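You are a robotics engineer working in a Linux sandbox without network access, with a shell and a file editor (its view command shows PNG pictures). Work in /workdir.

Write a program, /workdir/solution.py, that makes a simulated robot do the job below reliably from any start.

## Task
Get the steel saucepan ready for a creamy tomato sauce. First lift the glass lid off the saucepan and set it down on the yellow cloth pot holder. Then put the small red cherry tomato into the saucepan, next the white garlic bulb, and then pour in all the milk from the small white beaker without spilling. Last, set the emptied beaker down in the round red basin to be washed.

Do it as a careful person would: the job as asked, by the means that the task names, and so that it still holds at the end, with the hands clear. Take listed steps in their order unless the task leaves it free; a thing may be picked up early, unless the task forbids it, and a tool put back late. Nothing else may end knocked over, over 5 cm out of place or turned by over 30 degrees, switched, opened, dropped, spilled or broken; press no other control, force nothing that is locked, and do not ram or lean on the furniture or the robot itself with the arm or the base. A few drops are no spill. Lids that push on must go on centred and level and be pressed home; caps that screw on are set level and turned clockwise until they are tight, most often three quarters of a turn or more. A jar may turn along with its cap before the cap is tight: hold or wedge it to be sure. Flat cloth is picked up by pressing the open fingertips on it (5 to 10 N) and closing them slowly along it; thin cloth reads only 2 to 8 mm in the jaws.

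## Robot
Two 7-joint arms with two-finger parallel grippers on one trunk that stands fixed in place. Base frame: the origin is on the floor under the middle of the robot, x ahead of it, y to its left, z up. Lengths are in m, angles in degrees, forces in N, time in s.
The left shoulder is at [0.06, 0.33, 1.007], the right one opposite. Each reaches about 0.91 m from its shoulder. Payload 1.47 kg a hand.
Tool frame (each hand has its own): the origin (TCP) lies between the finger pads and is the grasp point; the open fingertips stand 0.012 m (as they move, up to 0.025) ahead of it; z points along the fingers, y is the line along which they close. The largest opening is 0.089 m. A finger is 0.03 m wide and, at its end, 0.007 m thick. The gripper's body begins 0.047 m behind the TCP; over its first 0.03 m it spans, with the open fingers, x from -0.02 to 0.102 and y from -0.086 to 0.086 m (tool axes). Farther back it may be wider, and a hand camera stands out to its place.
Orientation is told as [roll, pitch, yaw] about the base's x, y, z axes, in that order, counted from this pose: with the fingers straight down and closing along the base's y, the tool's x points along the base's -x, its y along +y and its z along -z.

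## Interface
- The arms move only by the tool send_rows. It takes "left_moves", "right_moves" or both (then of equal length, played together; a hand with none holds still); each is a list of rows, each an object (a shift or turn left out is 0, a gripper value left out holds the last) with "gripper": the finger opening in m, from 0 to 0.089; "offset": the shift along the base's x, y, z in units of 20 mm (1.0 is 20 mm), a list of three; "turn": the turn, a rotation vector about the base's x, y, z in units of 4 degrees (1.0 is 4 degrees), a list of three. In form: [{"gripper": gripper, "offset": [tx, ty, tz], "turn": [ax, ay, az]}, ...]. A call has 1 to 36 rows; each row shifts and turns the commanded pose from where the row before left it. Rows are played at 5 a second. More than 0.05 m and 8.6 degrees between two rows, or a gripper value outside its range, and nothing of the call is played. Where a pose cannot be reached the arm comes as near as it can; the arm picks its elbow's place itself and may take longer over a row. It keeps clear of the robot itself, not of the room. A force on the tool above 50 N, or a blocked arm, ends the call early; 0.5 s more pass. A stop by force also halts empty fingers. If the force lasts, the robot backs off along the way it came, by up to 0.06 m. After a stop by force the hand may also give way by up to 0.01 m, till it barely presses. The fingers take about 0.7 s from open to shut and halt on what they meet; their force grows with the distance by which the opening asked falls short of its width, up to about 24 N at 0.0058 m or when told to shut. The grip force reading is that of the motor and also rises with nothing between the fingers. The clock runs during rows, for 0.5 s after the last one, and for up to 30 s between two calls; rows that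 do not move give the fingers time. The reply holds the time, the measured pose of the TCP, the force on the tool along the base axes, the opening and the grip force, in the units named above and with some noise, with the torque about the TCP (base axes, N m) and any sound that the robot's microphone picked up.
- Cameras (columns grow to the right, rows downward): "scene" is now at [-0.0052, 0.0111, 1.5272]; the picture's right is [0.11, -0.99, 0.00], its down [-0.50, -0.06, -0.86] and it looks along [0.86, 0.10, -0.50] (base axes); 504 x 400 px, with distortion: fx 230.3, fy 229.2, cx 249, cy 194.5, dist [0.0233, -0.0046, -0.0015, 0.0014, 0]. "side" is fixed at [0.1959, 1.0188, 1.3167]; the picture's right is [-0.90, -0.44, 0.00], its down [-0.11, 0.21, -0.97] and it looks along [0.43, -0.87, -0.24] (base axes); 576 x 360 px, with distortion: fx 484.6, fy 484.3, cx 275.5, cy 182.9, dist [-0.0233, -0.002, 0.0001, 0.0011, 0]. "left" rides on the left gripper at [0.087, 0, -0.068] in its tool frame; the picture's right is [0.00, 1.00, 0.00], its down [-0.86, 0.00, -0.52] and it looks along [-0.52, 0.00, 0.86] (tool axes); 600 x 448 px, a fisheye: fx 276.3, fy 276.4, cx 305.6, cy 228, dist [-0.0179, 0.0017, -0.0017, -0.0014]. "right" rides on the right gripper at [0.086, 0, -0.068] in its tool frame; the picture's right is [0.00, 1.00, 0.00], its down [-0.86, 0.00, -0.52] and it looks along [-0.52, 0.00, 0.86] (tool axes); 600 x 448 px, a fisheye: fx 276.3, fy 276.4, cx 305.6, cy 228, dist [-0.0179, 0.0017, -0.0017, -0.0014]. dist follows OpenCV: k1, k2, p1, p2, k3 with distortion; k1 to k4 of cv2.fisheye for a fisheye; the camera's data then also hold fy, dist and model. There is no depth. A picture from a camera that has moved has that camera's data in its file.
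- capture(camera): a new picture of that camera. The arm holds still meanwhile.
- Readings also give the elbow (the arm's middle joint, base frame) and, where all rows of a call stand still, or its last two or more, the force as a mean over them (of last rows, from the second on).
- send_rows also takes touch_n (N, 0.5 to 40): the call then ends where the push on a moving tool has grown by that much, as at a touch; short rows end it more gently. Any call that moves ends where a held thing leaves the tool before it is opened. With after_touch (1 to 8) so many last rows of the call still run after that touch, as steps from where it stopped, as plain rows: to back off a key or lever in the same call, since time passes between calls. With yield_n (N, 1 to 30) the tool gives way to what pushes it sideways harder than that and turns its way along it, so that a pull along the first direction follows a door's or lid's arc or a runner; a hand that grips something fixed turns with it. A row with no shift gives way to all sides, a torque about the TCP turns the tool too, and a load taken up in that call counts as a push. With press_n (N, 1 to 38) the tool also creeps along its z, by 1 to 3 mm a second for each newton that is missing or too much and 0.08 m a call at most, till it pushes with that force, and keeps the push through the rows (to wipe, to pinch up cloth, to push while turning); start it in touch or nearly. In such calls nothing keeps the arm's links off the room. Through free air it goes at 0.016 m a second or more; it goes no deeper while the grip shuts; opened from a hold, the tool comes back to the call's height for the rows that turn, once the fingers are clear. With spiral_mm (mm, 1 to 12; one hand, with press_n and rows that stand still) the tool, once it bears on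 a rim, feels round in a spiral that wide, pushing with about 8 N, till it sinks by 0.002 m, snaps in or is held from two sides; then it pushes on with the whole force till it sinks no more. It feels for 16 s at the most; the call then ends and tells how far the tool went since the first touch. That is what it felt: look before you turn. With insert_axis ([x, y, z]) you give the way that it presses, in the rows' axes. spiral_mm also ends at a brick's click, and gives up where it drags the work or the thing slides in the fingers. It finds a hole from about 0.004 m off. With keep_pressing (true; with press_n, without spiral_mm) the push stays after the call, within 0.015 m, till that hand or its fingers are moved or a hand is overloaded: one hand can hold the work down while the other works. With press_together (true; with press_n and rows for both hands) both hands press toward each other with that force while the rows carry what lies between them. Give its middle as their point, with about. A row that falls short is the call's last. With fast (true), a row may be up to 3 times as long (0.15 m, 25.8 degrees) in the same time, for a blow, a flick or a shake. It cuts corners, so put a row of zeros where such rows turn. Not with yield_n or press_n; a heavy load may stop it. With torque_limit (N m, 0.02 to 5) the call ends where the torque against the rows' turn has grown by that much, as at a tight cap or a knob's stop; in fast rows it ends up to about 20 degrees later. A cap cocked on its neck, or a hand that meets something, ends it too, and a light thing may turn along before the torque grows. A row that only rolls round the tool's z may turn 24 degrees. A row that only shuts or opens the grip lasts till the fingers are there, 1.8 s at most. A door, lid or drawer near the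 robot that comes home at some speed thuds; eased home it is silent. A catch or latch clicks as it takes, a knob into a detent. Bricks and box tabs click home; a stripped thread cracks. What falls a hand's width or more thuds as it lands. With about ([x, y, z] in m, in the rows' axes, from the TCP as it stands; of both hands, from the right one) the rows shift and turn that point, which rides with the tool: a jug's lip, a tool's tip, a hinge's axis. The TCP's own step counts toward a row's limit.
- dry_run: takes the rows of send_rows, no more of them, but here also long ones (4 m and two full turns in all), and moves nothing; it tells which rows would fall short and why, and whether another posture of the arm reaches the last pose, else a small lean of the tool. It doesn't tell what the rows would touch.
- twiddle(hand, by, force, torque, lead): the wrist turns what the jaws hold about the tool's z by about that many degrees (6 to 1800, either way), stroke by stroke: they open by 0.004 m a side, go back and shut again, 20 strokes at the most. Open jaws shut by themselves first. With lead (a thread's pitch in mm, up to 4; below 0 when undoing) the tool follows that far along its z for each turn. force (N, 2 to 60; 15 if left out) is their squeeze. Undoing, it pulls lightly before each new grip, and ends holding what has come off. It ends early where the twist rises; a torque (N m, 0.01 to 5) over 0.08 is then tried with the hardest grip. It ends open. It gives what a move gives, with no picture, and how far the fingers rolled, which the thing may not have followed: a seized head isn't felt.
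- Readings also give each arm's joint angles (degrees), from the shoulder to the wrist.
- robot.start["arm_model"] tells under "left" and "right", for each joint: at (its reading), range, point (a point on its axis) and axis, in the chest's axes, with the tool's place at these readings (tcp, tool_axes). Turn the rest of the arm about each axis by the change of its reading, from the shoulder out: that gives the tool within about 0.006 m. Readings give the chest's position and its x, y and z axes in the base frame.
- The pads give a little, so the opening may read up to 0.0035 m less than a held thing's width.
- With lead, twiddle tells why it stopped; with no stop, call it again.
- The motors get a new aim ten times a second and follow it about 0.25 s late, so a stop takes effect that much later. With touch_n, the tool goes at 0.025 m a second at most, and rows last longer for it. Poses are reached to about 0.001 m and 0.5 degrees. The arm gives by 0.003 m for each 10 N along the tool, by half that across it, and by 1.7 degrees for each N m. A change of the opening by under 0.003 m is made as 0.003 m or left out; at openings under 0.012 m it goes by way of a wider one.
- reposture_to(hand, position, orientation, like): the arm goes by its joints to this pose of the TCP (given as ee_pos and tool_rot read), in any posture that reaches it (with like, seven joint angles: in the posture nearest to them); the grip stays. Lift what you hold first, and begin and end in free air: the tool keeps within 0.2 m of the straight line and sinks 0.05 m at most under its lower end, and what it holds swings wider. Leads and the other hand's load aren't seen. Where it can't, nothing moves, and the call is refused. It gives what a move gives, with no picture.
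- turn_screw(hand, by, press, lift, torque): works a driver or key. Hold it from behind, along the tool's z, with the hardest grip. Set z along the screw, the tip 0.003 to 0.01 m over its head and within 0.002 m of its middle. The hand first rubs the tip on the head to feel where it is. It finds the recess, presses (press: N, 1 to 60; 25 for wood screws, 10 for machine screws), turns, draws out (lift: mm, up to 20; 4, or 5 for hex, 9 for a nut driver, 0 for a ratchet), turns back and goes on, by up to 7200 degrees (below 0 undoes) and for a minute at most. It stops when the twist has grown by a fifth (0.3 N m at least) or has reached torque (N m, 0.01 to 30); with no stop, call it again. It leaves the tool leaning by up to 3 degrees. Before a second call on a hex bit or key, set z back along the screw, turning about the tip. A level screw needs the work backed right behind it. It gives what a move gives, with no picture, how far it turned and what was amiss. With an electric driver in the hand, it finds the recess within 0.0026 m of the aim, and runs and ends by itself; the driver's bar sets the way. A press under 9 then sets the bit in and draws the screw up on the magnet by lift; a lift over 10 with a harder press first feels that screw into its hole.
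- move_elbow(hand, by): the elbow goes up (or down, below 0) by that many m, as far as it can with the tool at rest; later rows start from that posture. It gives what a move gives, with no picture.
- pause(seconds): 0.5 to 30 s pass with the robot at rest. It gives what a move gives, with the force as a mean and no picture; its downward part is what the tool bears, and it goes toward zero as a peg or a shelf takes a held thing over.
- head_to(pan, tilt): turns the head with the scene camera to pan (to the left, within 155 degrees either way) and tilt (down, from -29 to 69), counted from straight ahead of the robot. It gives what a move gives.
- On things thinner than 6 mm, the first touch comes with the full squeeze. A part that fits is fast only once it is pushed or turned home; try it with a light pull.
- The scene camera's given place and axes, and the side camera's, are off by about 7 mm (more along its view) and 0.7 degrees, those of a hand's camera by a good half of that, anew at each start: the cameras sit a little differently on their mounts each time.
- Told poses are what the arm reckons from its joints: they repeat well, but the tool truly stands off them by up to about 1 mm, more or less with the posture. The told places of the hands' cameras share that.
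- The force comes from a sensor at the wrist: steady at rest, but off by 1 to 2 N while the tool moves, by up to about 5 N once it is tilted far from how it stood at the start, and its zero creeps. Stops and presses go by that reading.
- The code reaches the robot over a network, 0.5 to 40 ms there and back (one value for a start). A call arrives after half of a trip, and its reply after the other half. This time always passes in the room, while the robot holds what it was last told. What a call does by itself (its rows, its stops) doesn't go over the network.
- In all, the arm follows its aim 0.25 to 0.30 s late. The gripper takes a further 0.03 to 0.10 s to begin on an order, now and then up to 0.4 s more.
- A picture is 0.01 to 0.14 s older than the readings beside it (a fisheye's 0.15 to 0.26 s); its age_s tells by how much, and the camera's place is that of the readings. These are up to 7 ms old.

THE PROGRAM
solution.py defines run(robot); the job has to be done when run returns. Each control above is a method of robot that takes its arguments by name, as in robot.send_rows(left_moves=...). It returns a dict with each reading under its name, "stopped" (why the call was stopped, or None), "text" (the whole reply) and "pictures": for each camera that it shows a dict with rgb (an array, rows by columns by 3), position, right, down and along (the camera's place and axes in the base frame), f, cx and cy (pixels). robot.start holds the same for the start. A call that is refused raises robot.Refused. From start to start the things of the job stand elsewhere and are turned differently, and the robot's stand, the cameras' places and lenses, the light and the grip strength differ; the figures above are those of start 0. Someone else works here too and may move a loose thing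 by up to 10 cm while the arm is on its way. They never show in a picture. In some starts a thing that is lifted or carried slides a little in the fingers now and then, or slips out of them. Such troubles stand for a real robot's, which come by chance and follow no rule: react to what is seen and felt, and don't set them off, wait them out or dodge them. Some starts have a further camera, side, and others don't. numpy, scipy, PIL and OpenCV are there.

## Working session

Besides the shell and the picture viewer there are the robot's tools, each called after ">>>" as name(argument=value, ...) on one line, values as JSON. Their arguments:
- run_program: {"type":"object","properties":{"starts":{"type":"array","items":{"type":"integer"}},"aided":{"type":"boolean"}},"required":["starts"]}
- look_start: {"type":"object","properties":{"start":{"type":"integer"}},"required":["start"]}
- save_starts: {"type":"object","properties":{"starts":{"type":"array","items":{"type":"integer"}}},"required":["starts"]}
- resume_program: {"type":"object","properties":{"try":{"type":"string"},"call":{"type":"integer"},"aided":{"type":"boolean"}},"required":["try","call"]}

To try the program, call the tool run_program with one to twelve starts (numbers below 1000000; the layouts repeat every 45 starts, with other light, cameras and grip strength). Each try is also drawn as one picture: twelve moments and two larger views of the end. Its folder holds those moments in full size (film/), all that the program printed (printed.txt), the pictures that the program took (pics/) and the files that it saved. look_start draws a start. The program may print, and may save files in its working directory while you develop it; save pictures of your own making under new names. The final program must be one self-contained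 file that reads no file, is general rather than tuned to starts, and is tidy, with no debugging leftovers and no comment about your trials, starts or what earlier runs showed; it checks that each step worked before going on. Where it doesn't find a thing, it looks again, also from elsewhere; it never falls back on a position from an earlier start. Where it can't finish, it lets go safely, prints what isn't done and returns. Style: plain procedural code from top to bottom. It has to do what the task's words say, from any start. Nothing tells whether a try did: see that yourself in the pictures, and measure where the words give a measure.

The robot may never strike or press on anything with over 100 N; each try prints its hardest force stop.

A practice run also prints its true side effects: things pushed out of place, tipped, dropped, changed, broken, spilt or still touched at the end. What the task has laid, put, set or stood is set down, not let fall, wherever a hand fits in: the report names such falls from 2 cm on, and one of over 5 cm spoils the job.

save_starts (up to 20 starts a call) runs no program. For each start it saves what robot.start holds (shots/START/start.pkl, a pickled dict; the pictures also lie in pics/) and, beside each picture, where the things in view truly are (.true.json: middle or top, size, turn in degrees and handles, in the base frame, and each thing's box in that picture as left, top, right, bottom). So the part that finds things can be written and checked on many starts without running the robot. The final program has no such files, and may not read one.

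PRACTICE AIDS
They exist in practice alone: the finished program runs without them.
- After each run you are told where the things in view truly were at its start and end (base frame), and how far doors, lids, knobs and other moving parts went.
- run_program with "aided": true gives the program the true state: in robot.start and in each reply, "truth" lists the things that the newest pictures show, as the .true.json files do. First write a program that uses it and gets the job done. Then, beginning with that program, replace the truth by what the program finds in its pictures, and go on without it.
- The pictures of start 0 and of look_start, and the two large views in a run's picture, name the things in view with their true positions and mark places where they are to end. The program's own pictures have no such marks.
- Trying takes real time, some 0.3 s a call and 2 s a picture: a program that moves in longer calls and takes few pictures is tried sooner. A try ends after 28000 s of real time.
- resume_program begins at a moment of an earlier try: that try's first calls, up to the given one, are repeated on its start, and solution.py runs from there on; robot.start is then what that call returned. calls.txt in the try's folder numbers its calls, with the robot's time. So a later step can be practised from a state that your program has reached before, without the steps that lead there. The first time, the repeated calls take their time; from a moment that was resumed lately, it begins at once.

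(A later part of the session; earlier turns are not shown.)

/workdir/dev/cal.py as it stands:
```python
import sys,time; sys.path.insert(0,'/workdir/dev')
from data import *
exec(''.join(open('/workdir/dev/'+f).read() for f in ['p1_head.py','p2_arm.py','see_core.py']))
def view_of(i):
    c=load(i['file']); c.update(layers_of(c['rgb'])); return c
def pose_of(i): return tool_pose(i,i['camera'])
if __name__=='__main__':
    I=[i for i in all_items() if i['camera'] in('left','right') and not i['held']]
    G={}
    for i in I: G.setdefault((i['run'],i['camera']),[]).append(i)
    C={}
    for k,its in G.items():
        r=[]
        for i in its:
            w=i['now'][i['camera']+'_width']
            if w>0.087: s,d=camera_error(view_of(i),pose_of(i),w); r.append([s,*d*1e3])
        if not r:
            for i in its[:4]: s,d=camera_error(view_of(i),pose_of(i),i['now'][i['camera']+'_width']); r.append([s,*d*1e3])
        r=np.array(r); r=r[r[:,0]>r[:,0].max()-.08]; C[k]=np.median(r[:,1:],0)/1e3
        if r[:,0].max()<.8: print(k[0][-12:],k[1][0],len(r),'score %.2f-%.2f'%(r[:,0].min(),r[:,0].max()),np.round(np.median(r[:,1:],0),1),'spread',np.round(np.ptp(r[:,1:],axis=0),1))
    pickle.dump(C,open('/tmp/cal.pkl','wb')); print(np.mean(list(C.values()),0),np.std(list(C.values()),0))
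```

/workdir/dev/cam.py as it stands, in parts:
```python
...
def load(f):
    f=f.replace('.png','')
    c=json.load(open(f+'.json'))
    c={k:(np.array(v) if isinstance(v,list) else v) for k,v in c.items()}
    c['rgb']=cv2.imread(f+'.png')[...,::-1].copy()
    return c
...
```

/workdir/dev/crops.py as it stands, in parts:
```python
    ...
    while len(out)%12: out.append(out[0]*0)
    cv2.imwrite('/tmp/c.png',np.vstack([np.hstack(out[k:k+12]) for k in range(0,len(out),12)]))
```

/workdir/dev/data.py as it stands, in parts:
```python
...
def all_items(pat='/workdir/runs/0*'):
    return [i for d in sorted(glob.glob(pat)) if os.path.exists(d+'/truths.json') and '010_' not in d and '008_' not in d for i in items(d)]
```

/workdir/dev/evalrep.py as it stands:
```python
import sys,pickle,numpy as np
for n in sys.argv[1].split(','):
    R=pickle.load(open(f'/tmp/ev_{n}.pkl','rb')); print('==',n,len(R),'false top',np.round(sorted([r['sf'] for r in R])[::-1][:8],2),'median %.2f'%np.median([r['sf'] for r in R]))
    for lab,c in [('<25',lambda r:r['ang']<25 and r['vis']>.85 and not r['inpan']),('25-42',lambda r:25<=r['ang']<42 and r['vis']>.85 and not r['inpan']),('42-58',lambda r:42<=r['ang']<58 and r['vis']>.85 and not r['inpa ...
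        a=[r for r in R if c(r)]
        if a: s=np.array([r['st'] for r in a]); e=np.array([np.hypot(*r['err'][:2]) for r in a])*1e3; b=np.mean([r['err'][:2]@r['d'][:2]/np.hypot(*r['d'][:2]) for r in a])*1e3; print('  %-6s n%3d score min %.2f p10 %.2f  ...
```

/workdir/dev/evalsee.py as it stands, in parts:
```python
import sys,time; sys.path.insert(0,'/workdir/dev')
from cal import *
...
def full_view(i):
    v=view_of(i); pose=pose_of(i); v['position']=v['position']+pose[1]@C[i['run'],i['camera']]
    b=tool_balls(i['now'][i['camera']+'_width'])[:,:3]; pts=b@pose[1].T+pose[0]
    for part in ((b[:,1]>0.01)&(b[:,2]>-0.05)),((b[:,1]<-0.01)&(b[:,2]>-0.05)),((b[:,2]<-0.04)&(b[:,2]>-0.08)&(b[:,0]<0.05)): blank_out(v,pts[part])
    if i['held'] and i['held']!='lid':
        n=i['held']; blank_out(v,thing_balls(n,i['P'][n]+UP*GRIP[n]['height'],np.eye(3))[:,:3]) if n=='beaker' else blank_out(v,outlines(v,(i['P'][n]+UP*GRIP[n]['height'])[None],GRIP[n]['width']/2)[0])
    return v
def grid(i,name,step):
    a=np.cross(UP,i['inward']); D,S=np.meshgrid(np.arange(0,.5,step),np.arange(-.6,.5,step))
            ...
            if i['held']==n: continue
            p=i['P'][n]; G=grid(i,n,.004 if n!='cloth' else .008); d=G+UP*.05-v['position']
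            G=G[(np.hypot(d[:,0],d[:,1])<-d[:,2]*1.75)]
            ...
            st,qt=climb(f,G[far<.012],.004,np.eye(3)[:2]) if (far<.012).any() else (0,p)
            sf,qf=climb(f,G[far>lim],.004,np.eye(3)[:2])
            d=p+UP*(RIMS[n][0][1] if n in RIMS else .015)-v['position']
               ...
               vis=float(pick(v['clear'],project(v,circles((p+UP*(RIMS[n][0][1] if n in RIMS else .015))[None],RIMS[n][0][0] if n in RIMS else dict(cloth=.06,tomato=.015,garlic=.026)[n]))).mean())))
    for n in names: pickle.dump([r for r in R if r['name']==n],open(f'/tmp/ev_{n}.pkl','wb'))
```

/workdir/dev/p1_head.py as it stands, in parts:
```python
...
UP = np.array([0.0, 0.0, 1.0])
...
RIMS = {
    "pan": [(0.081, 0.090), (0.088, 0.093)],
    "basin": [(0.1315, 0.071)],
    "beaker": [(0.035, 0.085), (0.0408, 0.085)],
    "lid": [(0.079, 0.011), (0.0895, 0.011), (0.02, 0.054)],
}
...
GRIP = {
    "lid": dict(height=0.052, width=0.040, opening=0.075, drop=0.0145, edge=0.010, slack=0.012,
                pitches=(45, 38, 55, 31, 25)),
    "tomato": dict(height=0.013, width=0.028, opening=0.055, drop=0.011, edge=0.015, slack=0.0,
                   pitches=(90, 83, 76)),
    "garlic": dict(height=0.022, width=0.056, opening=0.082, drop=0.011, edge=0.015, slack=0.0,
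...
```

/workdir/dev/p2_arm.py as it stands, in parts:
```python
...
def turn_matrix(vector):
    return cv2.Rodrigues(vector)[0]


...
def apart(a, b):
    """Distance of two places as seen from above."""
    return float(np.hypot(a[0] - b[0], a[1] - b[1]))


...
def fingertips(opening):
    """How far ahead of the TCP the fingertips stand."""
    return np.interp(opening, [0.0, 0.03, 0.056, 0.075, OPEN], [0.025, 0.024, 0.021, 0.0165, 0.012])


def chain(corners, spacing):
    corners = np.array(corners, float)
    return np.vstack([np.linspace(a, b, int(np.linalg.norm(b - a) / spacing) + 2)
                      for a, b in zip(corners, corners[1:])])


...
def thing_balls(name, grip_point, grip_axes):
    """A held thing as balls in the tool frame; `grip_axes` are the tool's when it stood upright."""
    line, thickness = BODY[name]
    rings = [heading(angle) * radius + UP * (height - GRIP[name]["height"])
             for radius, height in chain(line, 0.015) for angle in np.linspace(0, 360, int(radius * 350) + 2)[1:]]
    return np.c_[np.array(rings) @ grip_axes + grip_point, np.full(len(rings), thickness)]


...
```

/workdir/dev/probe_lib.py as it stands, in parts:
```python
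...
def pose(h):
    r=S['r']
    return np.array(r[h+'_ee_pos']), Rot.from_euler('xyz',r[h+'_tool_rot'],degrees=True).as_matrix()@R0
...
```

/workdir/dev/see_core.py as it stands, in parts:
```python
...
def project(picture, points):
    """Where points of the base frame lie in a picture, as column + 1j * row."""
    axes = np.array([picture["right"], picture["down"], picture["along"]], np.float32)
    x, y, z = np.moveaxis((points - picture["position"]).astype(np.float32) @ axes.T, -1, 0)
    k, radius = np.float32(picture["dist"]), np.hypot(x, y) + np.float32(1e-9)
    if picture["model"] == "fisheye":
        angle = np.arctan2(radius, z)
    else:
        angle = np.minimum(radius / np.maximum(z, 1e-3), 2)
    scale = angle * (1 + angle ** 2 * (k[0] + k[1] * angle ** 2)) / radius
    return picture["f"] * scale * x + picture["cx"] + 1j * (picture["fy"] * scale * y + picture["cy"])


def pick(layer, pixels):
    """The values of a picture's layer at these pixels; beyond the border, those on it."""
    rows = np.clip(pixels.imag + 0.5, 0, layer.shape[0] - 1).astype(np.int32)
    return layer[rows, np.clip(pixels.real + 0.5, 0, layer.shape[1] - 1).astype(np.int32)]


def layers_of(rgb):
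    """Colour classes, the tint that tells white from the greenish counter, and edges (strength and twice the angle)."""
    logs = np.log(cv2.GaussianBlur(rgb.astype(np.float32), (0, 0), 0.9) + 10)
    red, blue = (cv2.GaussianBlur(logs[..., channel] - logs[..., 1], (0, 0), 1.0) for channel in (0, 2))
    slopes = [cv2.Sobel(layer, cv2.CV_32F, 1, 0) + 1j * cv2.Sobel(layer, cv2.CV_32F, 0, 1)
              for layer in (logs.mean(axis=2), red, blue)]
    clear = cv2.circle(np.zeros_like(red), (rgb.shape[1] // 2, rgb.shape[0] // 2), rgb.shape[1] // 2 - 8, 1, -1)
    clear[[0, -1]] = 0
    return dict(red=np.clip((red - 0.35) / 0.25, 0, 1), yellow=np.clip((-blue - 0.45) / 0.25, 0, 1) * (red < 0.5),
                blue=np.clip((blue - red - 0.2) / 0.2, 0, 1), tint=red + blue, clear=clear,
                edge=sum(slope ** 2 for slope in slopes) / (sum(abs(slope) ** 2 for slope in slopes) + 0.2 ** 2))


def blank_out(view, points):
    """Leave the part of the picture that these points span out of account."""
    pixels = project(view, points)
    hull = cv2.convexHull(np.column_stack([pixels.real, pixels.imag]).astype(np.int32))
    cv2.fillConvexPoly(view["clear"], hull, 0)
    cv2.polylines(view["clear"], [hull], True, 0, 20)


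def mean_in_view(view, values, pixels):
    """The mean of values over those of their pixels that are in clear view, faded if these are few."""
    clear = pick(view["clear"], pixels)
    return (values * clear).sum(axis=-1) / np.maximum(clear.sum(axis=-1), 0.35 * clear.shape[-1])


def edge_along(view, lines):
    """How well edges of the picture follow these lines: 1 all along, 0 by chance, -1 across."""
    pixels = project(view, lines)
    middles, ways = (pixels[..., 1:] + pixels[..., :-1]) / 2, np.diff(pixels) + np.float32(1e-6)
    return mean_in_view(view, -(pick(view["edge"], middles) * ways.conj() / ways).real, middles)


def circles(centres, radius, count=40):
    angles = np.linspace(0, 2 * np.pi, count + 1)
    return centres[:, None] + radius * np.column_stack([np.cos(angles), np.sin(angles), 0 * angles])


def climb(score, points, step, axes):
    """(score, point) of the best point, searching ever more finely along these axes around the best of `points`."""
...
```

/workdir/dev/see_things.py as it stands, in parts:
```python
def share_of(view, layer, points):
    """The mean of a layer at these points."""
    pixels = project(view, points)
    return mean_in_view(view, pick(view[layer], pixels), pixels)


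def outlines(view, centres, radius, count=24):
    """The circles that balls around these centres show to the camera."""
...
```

```bash
cd /workdir; cat > dev/showfp.py <<'EOF'
import sys; sys.path.insert(0,'/workdir/dev')
from evalsee import *
I={i['file']:i for i in all_items()}
rows=[]
for n in sys.argv[1].split(','):
    R=pickle.load(open(f'/tmp/ev_{n}.pkl','rb')); out=[]
    mode=sys.argv[2] if len(sys.argv)>2 else 'fp'
    R=sorted(R,key=lambda r:-r['sf'])[::int(sys.argv[3]) if len(sys.argv)>3 else 1] if mode=='fp' else sorted([r for r in R if eval(mode)],key=lambda r:r['st'])
    for r in R[:8]:
        i=I[r['file']]; v=full_view(i); im=(v['rgb'][...,::-1]*(.6+.4*v['clear'][...,None])).astype(np.uint8)
        q=r['qf'] if mode=='fp' else i['P'][n]+r['err']
        ls=[circles((q+UP*h)[None],rr)[0] for rr,h in RIMS[n]] if n in RIMS else [outlines(v,(q+UP*(GRIP[n]['height'] if n in GRIP else .01))[None],dict(cloth=.05,tomato=.015,garlic=.026)[n])[0]]
        px=project(v,np.array(ls))
        for p in px: 
            for z in p: cv2.circle(im,(int(z.real),int(z.imag)),1,(0,255,0),-1)
        c=px.mean(); h=int(max(60,np.abs(px-c).max()*1.5)); M=np.float32([[110/h,0,110-c.real*110/h],[0,110/h,110-c.imag*110/h]])
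        im=cv2.warpAffine(im,M,(220,220),flags=cv2.INTER_AREA); cv2.putText(im,'%s %.2f'%(n,r['sf'] if mode=='fp' else r['st']),(2,14),0,.5,(0,255,255),1); out.append(im)
    while len(out)<8: out.append(np.zeros((220,220,3),np.uint8))
    rows.append(np.hstack(out))
cv2.imwrite('/tmp/c.png',np.vstack(rows))
EOF
python3 dev/showfp.py pan,lid,cloth,beaker,tomato,garlic fp 3
```

```text
(no output)
```

View /tmp/c.png

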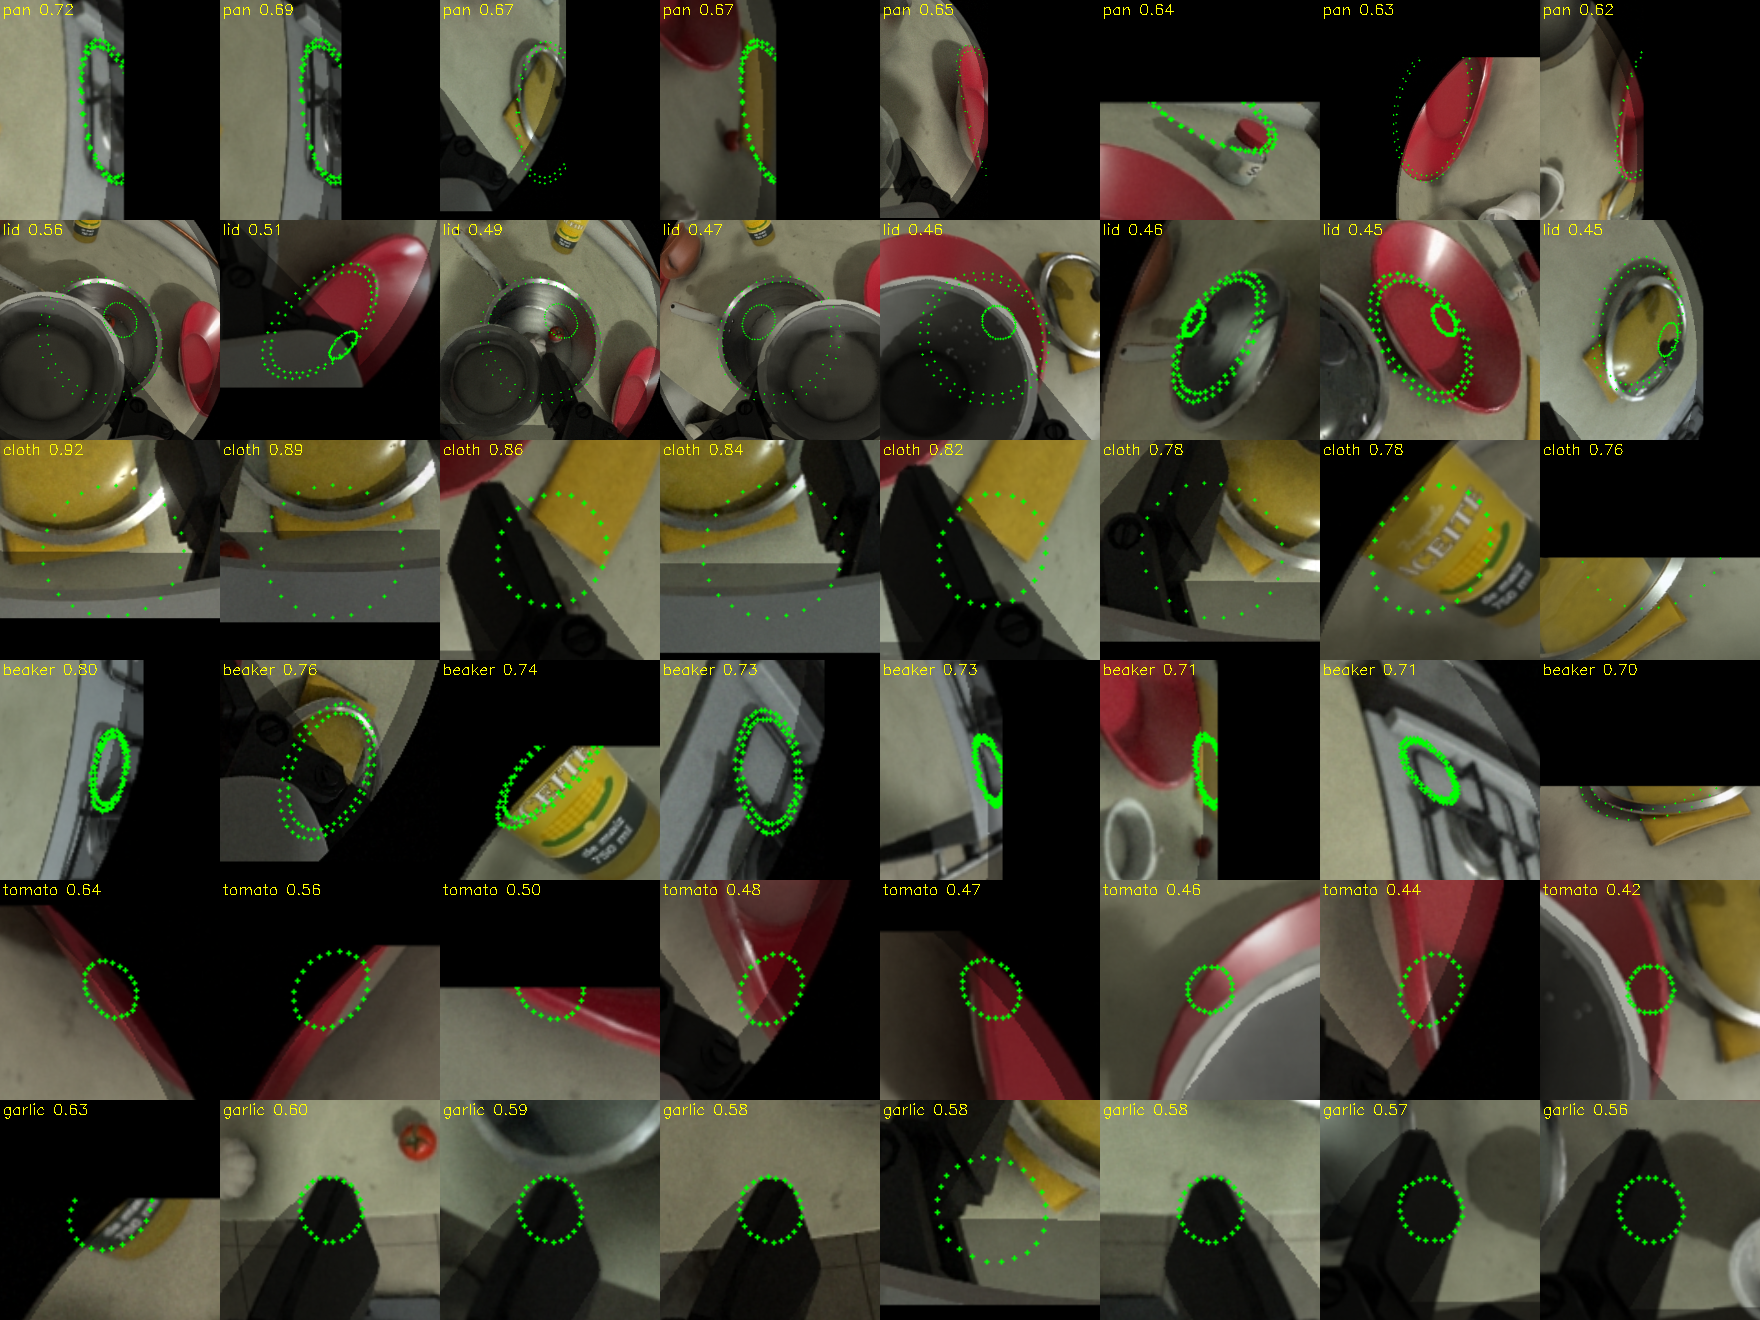

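```bash
cd /workdir; python3 - <<'EOF'
s=open('/workdir/dev/see_core.py').read()
s=s.replace("cv2.polylines(view[\"clear\"], [hull], True, 0, 20)","cv2.polylines(view[\"clear\"], [hull], True, 0, 10)")
s=s.replace("0.35 * clear.shape[-1])","view[\"enough\"] * clear.shape[-1])").replace("tint=red + blue, clear=clear,","tint=red + blue, light=logs.mean(axis=2), clear=clear, enough=1.0,")
s=s.replace('''def mean_in_view''','''def blank_out_hand(view, pose, opening):
    pad, tip = opening / 2, fingertips(opening)
    boxes = [((-0.015, 0.015), (pad, pad + 0.009), (tip, tip - 0.04)),
             ((-0.015, 0.015), (pad - 0.005, pad + 0.03), (tip - 0.035, tip - 0.07)),
             ((-0.02, 0.022), (0.0, 0.045), (-0.047, -0.07))]
    for box, side in itertools.product(boxes, (1, -1)):
        blank_out(view, np.array(list(itertools.product(*box))) * (1, side, 1) @ pose[1].T + pose[0])


def mean_in_view''')
open('/workdir/dev/see_core.py','w').write(s)
s=open('/workdir/dev/evalsee.py').read()
a=s.index("    b=tool_balls"); b=s.index("    if i['held'] and")
s=s[:a]+"    blank_out_hand(v,pose,i['now'][i['camera']+'_width'])\n"+s[b:]
open('/workdir/dev/evalsee.py','w').write(s)
EOF
cat > /tmp/g.py <<'EOF'
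import sys; sys.path.insert(0,'/workdir/dev')
from evalsee import *
I=[i for i in all_items() if i['camera'] in('left','right')]
ims=[]
for k in (5,9,14,40,45,52,58,61):
    v=full_view(I[k]); ims.append((v['rgb'][...,::-1]*(.6+.4*v['clear'][...,None])+(1-v['clear'][...,None])*[60,0,0]).clip(0,255).astype(np.uint8))
cv2.imwrite('/tmp/c.png',cv2.resize(np.vstack([np.hstack(ims[:4]),np.hstack(ims[4:])]),None,fx=.6,fy=.6,interpolation=cv2.INTER_AREA))
acc={}
for i in I:
    if i['held']=='garlic' or i['tilt'].get('garlic',0)>20: continue
    cam=np.array(json.load(open(i['file'][:-4]+'.json'))['position']); p=i['P']['garlic']; d=p+UP*.023-cam; ang=np.degrees(np.arctan2(np.hypot(*d[:2]),-d[2]))
    if ang>48: continue
    v=full_view(i)
    if pick(v['clear'],project(v,outlines(v,(p+UP*.023)[None],.03))).mean()<.95: continue
    key=('pan' if apart(p,i['P']['pan'])<.08 else 'ctr',int(ang//16)*16,'far' if np.linalg.norm(d)>.3 else 'near')
    A=acc.setdefault(key,{})
    A.setdefault('sil',[]).append([[edge_along(v,outlines(v,(p+UP*h)[None],r))[0] for r in np.arange(.021,.031,.001)] for h in(.017,.02,.023,.026)])
    A.setdefault('rib',[]).append([[-edge_along(v,circles((p+UP*h)[None],r,24))[0] for r in np.arange(.006,.024,.003)] for h in(.03,.035,.04,.045)])
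    for l in('tint','light'): A.setdefault(l,[]).append([[share_of(v,l,outlines(v,(p+UP*.022)[None],r))[0]-share_of(v,l,outlines(v,(p+UP*.022)[None],.033))[0] for r in (.008,.014,.02,.023,.04)]])
for k in sorted(acc):
    A=acc[k]; print(k,len(A['sil']))
    for n in A: print('  ',n,' | '.join(' '.join('%3.0f'%(100*x) for x in row) for row in np.mean(A[n],0)), ('min '+str(np.round(np.min(A[n],0)[0],2))) if n in('tint','light') else '')
EOF
python3 /tmp/g.py
```

```text
('ctr', 0, 'far') 16
   sil  -6   1  10  22  30  38  41  46  42  38 |  -5   7  16  25  34  38  43  43  41  36 |  -0   9  19  27  35  38  41  41  40  34 |   4  13  24  29  35  36  35  39  37  31 
   rib  13  18  21  24  21  -3 -29 |  12  15  25  26  15 -12 -28 |   8  13  24  22   7 -15 -24 |   6  11  21  20   1 -13 -22 
   tint  10   9   9   8  -0 min [ 0.06  0.07  0.06  0.05 -0.01]
   light  43  45  41  32   9 min [ 0.31  0.29  0.26  0.16 -0.3 ]
('ctr', 0, 'near') 24
   sil -10  -8  -4   4  15  29  41  46  42  37 |  -8  -6  -0   7  22  33  43  43  41  37 |  -8  -3   4  16  26  36  40  40  38  35 |  -5   2  10  19  27  33  37  37  37  33 
   rib  -4   3  13  16  15   3 -24 |  -4   5  13  17  14  -4 -23 |  -2   4  14  17   8 -10 -23 |   1   4  16  15   1 -12 -20 
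   tint  11  10  10   9   0 min [ 0.08  0.07  0.07  0.07 -0.  ]
   light  41  42  39  33  12 min [ 0.11  0.17  0.18  0.13 -0.03]
('ctr', 16, 'far') 9
   sil   3   7  16  25  29  38  40  38  33  26 |   1  13  22  29  35  35  35  31  28  23 |   9  17  23  30  31  30  27  27  25  23 |  13  19  26  26  26  25  23  23  25  23 
   rib   1  -3   4  14  11  -8 -28 |   7  -0   7  14   1 -15 -15 |   6   4  10   6  -3  -6  -8 |   3   6   7   2   3  -1  -5 
   tint   9   9   8   6   0 min [ 0.05  0.05  0.03  0.02 -0.01]
   light  36  37  33  25  -3 min [ 0.    0.09  0.08  0.04 -0.66]
('ctr', 16, 'near') 30
   sil  -4  -2   3   8  14  22  27  27  29  26 |  -3   3   7  12  16  19  21  22  22  23 |   0   6  10  12  13  14  14  16  18  20 |   5   6   8  11  10   9  12  14  16  15 
   rib   1   5   4  10   9  -6 -13 |  -1   4   6   9   2  -4  -3 |   1   1   3   3   2   1   1 |  -1  -3  -2   5   4   3   3 
   tint   9   9   8   7   0 min [ 0.01  0.02  0.02  0.01 -0.05]
   light  30  36  35  28   4 min [-0.14  0.03  0.15  0.11 -0.74]
('ctr', 32, 'far') 26
   sil  28  32  38  43  45  47  46  43  37  32 |  27  31  33  37  38  40  40  38  35  30 |  23  27  29  31  32  32  31  31  30  28 |  19  20  21  23  25  24  23  24  24  24 
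   rib   3   7   6   3  -6 -13 -14 |   1   4   1  -2  -3  -3   0 |  -5  -3  -1   2   2   4   6 |  -5  -7   2   7   9   9  10 
   tint   8   7   6   4  -0 min [ 0.03  0.04  0.03  0.02 -0.02]
   light  46  43  34  26   4 min [ 0.05  0.01  0.05  0.   -0.57]
('ctr', 32, 'near') 25
   sil   7   9  12  17  16  19  20  24  26  27 |   7   9   9  10  12  11  13  16  18  21 |   5   3   4   8   9   9   9  10  13  13 |   4   3   3   5   4   3   3   4   5   9 
   rib   6   6   6   5  -1  -9  -3 |   6   7   2  -1   3   4   4 |   1   2   3   4   6   7   6 |   2   2   5   5   8   9  10 
   tint   7   7   6   4   2 min [-0.    0.    0.02  0.01 -0.01]
   light  44  38  32  25 -52 min [-0.17 -0.15 -0.03 -0.05 -1.18]
('pan', 16, 'near') 15
   sil  24  27  29  30  30  32  38  41  39  36 |  25  29  35  37  37  32  30  30  31  34 |  29  35  39  40  35  28  24  25  29  33 |  34  36  38  36  28  23  22  25  27  30 
   rib  15  12  10  13  -8 -32 -38 |  17  10   9   3 -18 -30 -23 |  10  10   9  -8 -18 -17 -18 |   7   8  -2 -15 -11 -10 -15 
   tint   3   3   2   2   2 min [-0.   -0.01 -0.02 -0.01 -0.01]
   light  34  45  28   3  10 min [-0.03  0.01 -0.07 -0.19  0.07]
('pan', 32, 'far') 8
   sil  10  10   5   7  10  14  13  13  11   2 |  11  12  10  11   8   9  14  10   8   5 |  15  14  14  15  13   9   9  10  11  12 |  20  17  16  19  17  15  16  13   8   5 
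   rib  -4 -14 -27 -34 -35 -39 -37 | -13 -13 -14 -17 -22 -23 -27 | -14  -5   3  10   3 -12 -24 |   7   9  12  12  -1 -12  -7 
   tint  -5  -5  -6  -5  -3 min [-0.08 -0.09 -0.09 -0.1  -0.06]
   light  42  28  21  19  -2 min [ 0.07  0.03  0.    0.01 -0.1 ]
('pan', 32, 'near') 2
   sil  22  24  25  21  28  21  18  19  13   2 |  29  31  32  26  22  20  23  12   6   6 |  24  16   9  25  29  15   1  -0   9  11 |  12  12  14  11   5   3  11  14   9   9 
   rib   6  10 -10 -17 -24 -28 -32 |   9   1   7 -12 -20  -2 -10 |  -7   5   6  19  17  -3  -2 |  21  18  23  22  19   6  -5 
   tint  -2  -3  -1   4  -2 min [-0.03 -0.03 -0.02  0.03 -0.03]
   light  43  26  -3 -17  -2 min [ 0.39  0.22 -0.07 -0.2  -0.04]
```

View /tmp/c.png

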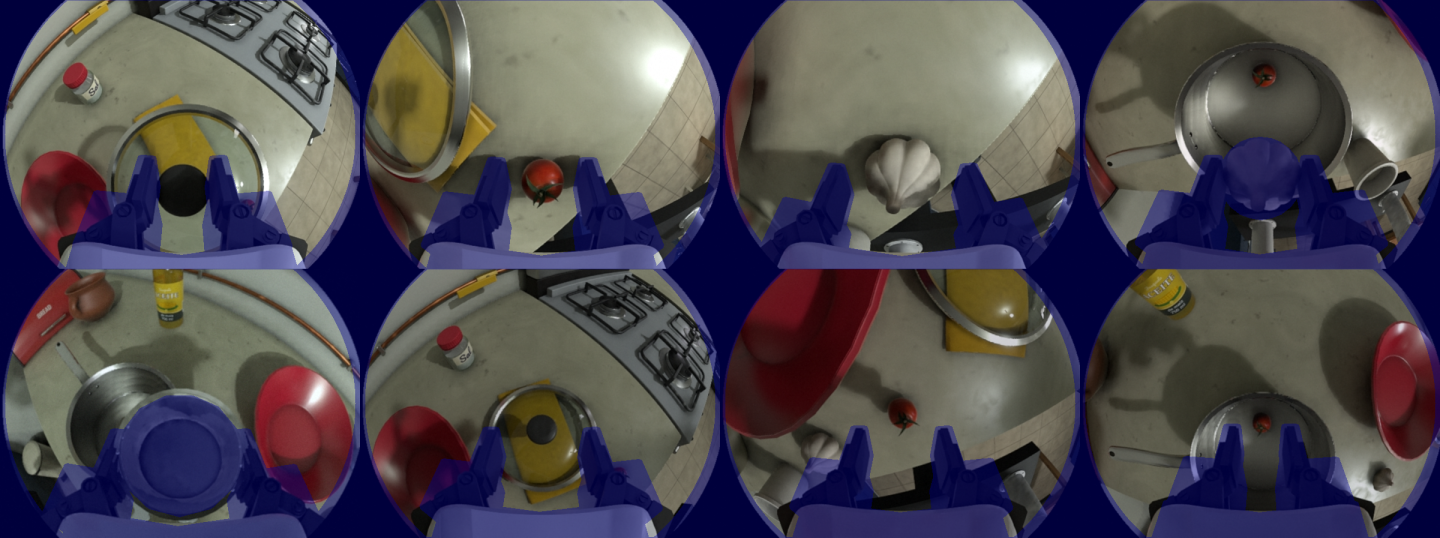

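```bash
cd /workdir; cat > dev/see_things.py <<'EOF'


def share_of(view, layer, points):
    """The mean of a layer at these points."""
    pixels = project(view, points)
    return mean_in_view(view, pick(view[layer], pixels), pixels)


def step_across(view, layer, inner, outer, full):
    """How far a layer is higher at inner points than at the outer ones beside them; 1 from `full` on."""
    inner, outer = project(view, inner), project(view, outer)
    steps = np.clip((pick(view[layer], inner) - pick(view[layer], outer)) / full, -1, 1)
    return mean_in_view(view, steps * pick(view["clear"], inner), outer)


def outlines(view, centres, radius, count=24):
    """The circles that balls around these centres show to the camera."""
    sight = centres - view["position"]
    across = np.cross(sight, view["down"])
    axes = np.stack([across, np.cross(sight, across)], axis=1)
    return centres[:, None] + circles(np.zeros((1, 3)), radius, count)[..., :2] @ (
        axes / np.linalg.norm(axes, axis=2, keepdims=True))


def likeness(view, name, feet):
    """How much the picture looks as if the thing stood at each of these places, up to 1."""
    def level(radius, height, count=20):
        return circles(feet + height * UP, radius, count)

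    def facing(radius, height):
        return outlines(view, feet + height * UP, radius)

    if name == "cloth":
        corners = np.array([(-1, -1), (-1, 1), (1, 1), (1, -1), (-1, -1)]) * CLOTH / 2
        return np.max([step_across(view, "yellow", *(feet[:, None] + np.insert(chain(corners, 0.04) * scale, 2, 0.01, axis=1) @ turn_matrix(UP * np.radians(angle)) for scale in (0.85, 1.15)), 0.8)
                       for angle in range(0, 180, 10)], axis=0)
    if name == "tomato":
        return 0.7 * step_across(view, "red", facing(0.01, 0.013), facing(0.019, 0.013), 0.7) + 0.3 * edge_along(view, facing(0.0148, 0.013))
    if name == "garlic":
        inner, outer = facing(0.021, 0.019), facing(0.032, 0.019)
        parts = [step_across(view, "tint", inner, outer, 0.07), step_across(view, "light", inner, outer, 0.2),
                 edge_along(view, facing(0.027, 0.018)), share_of(view, "ribs", facing(0.015, 0.022)), share_of(view, "red", inner)]
        if view.get('parts'): return np.array(parts)
        return (0.45 * parts[0] + 0.25 * parts[1] + 0.5 * parts[2]) * np.minimum(1, parts[3] / 0.3) * (1 - parts[4])
    rims = np.mean([edge_along(view, level(radius, height, 40)) for radius, height in RIMS[name]], axis=0)
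    return (rims + step_across(view, "red", level(0.124, 0.069), level(0.139, 0.071), 0.7)) / 2 if name == "basin" else rims
EOF
sed -i 's/^BEAKER_RIM = .*/&\nCLOTH = (0.198, 0.1)/' dev/p1_head.py
python3 - <<'EOF'
s=open('/workdir/dev/evalsee.py').read()
s=s.replace("d=G+UP*.05-v['position']","d=G+UP*(RIMS[n][0][1] if n in RIMS else .015)-v['position']").replace("*1.75)]","*1.15)]")
s=s.replace("    return v\n","    v['ribs']=abs(v['edge'])\n    return v\n")
s=s.replace("            p=i['P'][n];","""            if n in('garlic','tomato'):
                for o in('beaker','lid'):
                    if i['held']!=o: blank_out(v,thing_balls(o,i['P'][o]+UP*GRIP[o]['height'],np.eye(3))[:,:3])
            p=i['P'][n];""")
s=s.replace("sf,qf=climb(f,G[far>lim],.004,np.eye(3)[:2])","sf,qf=climb(f,G[far>lim],.004,np.eye(3)[:2]) if (far>lim).any() else (0,p)").replace("else .008)","else .012)")
open('/workdir/dev/evalsee.py','w').write(s)
s=open('/workdir/dev/evalrep.py').read()
s=s.replace("('42-58',lambda r:42<=r['ang']<58","('42-47',lambda r:42<=r['ang']<47")
open('/workdir/dev/evalrep.py','w').write(s)
EOF
python3 dev/evalsee.py pan,lid,basin,cloth 0 2 & python3 dev/evalsee.py beaker,tomato,garlic 0 2; wait; python3 dev/evalrep.py pan,lid,basin,cloth,beaker,tomato,garlic; python3 dev/showfp.py pan,beaker,tomato,garlic fp 1
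```

```text
== pan 213 false top [0.52 0.49 0.48 0.48 0.48 0.47 0.47 0.47] median 0.24
  <25    n 10 score min 0.63 p10 0.63 med 0.68 | err med 3.0 p90 4.7 max 5.3 radial -0.1
  25-42  n 18 score min 0.65 p10 0.70 med 0.75 | err med 3.5 p90 5.9 max 7.7 radial 1.9
  42-47  n  2 score min 0.67 p10 0.68 med 0.71 | err med 9.2 p90 9.5 max 9.6 radial 7.7
  part   n 54 score min 0.30 p10 0.34 med 0.51 | err med 2.1 p90 4.6 max 7.5 radial -0.9
== lid 206 false top [0.45 0.43 0.42 0.42 0.41 0.41 0.41 0.41] median 0.29
  42-47  n  6 score min 0.66 p10 0.66 med 0.73 | err med 4.8 p90 5.1 max 5.3 radial 2.3
  part   n 19 score min 0.18 p10 0.20 med 0.35 | err med 1.9 p90 3.6 max 4.0 radial -0.4
  onpan  n 26 score min 0.60 p10 0.69 med 0.80 | err med 1.2 p90 3.8 max 4.0 radial 0.0
== basin 213 false top [0.26 0.24 0.23 0.23 0.23 0.23 0.23 0.23] median 0.16
  <25    n  5 score min 0.90 p10 0.90 med 0.93 | err med 3.1 p90 3.7 max 3.8 radial 0.6
  25-42  n 11 score min 0.92 p10 0.92 med 0.94 | err med 2.7 p90 3.4 max 3.5 radial -0.0
  42-47  n  9 score min 0.75 p10 0.78 med 0.92 | err med 4.5 p90 9.1 max 12.3 radial -3.4
  part   n 17 score min 0.37 p10 0.40 med 0.57 | err med 2.5 p90 4.2 max 5.3 radial 0.6
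== cloth 213 false top [0.6  0.54 0.5  0.5  0.5  0.5  0.5  0.5 ] median 0.23
  <25    n  8 score min 0.49 p10 0.50 med 0.57 | err med 6.3 p90 7.9 max 8.6 radial -2.1
  25-42  n 24 score min 0.53 p10 0.67 med 1.00 | err med 5.3 p90 8.1 max 10.7 radial -4.4
  42-47  n 11 score min 0.38 p10 0.45 med 0.52 | err med 6.4 p90 9.7 max 10.0 radial -5.9
  part   n 15 score min 0.16 p10 0.31 med 0.40 | err med 6.5 p90 8.2 max 9.1 radial -0.6
== beaker 198 false top [0.69 0.57 0.54 0.53 0.52 0.52 0.52 0.52] median 0.36
  <25    n 34 score min 0.81 p10 0.82 med 0.87 | err med 1.3 p90 2.8 max 3.2 radial -0.1
  25-42  n 13 score min 0.72 p10 0.73 med 0.78 | err med 1.6 p90 4.4 max 5.2 radial -0.9
  42-47  n  1 score min 0.90 p10 0.90 med 0.90 | err med 0.9 p90 0.9 max 0.9 radial -0.7
  part   n 12 score min 0.30 p10 0.43 med 0.51 | err med 1.2 p90 2.3 max 3.5 radial 0.1
== tomato 205 false top [0.57 0.56 0.55 0.54 0.53 0.52 0.46 0.46] median 0.31
  <25    n 29 score min 0.79 p10 0.85 med 0.93 | err med 2.1 p90 3.2 max 4.0 radial 0.9
  25-42  n 18 score min 0.03 p10 0.64 med 0.83 | err med 1.9 p90 6.9 max 9.3 radial -1.0
  42-47  n  3 score min 0.80 p10 0.82 med 0.89 | err med 7.1 p90 7.8 max 8.0 radial -5.7
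  part   n  7 score min 0.34 p10 0.36 med 0.45 | err med 3.6 p90 5.1 max 5.7 radial -0.7
  onpan  n 27 score min 0.38 p10 0.68 med 0.87 | err med 2.2 p90 4.2 max 9.8 radial 2.1
== garlic 206 false top [0.77 0.73 0.72 0.72 0.7  0.69 0.69 0.69] median 0.34
  <25    n 32 score min 0.73 p10 0.82 med 0.93 | err med 1.8 p90 4.0 max 4.6 radial -1.0
  25-42  n 33 score min 0.43 p10 0.54 med 0.76 | err med 4.7 p90 6.7 max 7.3 radial -4.0
  42-47  n  8 score min 0.44 p10 0.45 med 0.82 | err med 3.0 p90 5.4 max 7.9 radial -1.8
  part   n  5 score min 0.47 p10 0.48 med 0.58 | err med 4.6 p90 8.6 max 8.7 radial -4.0
  onpan  n  8 score min 0.51 p10 0.54 med 0.59 | err med 3.0 p90 3.8 max 4.1 radial -2.1
```

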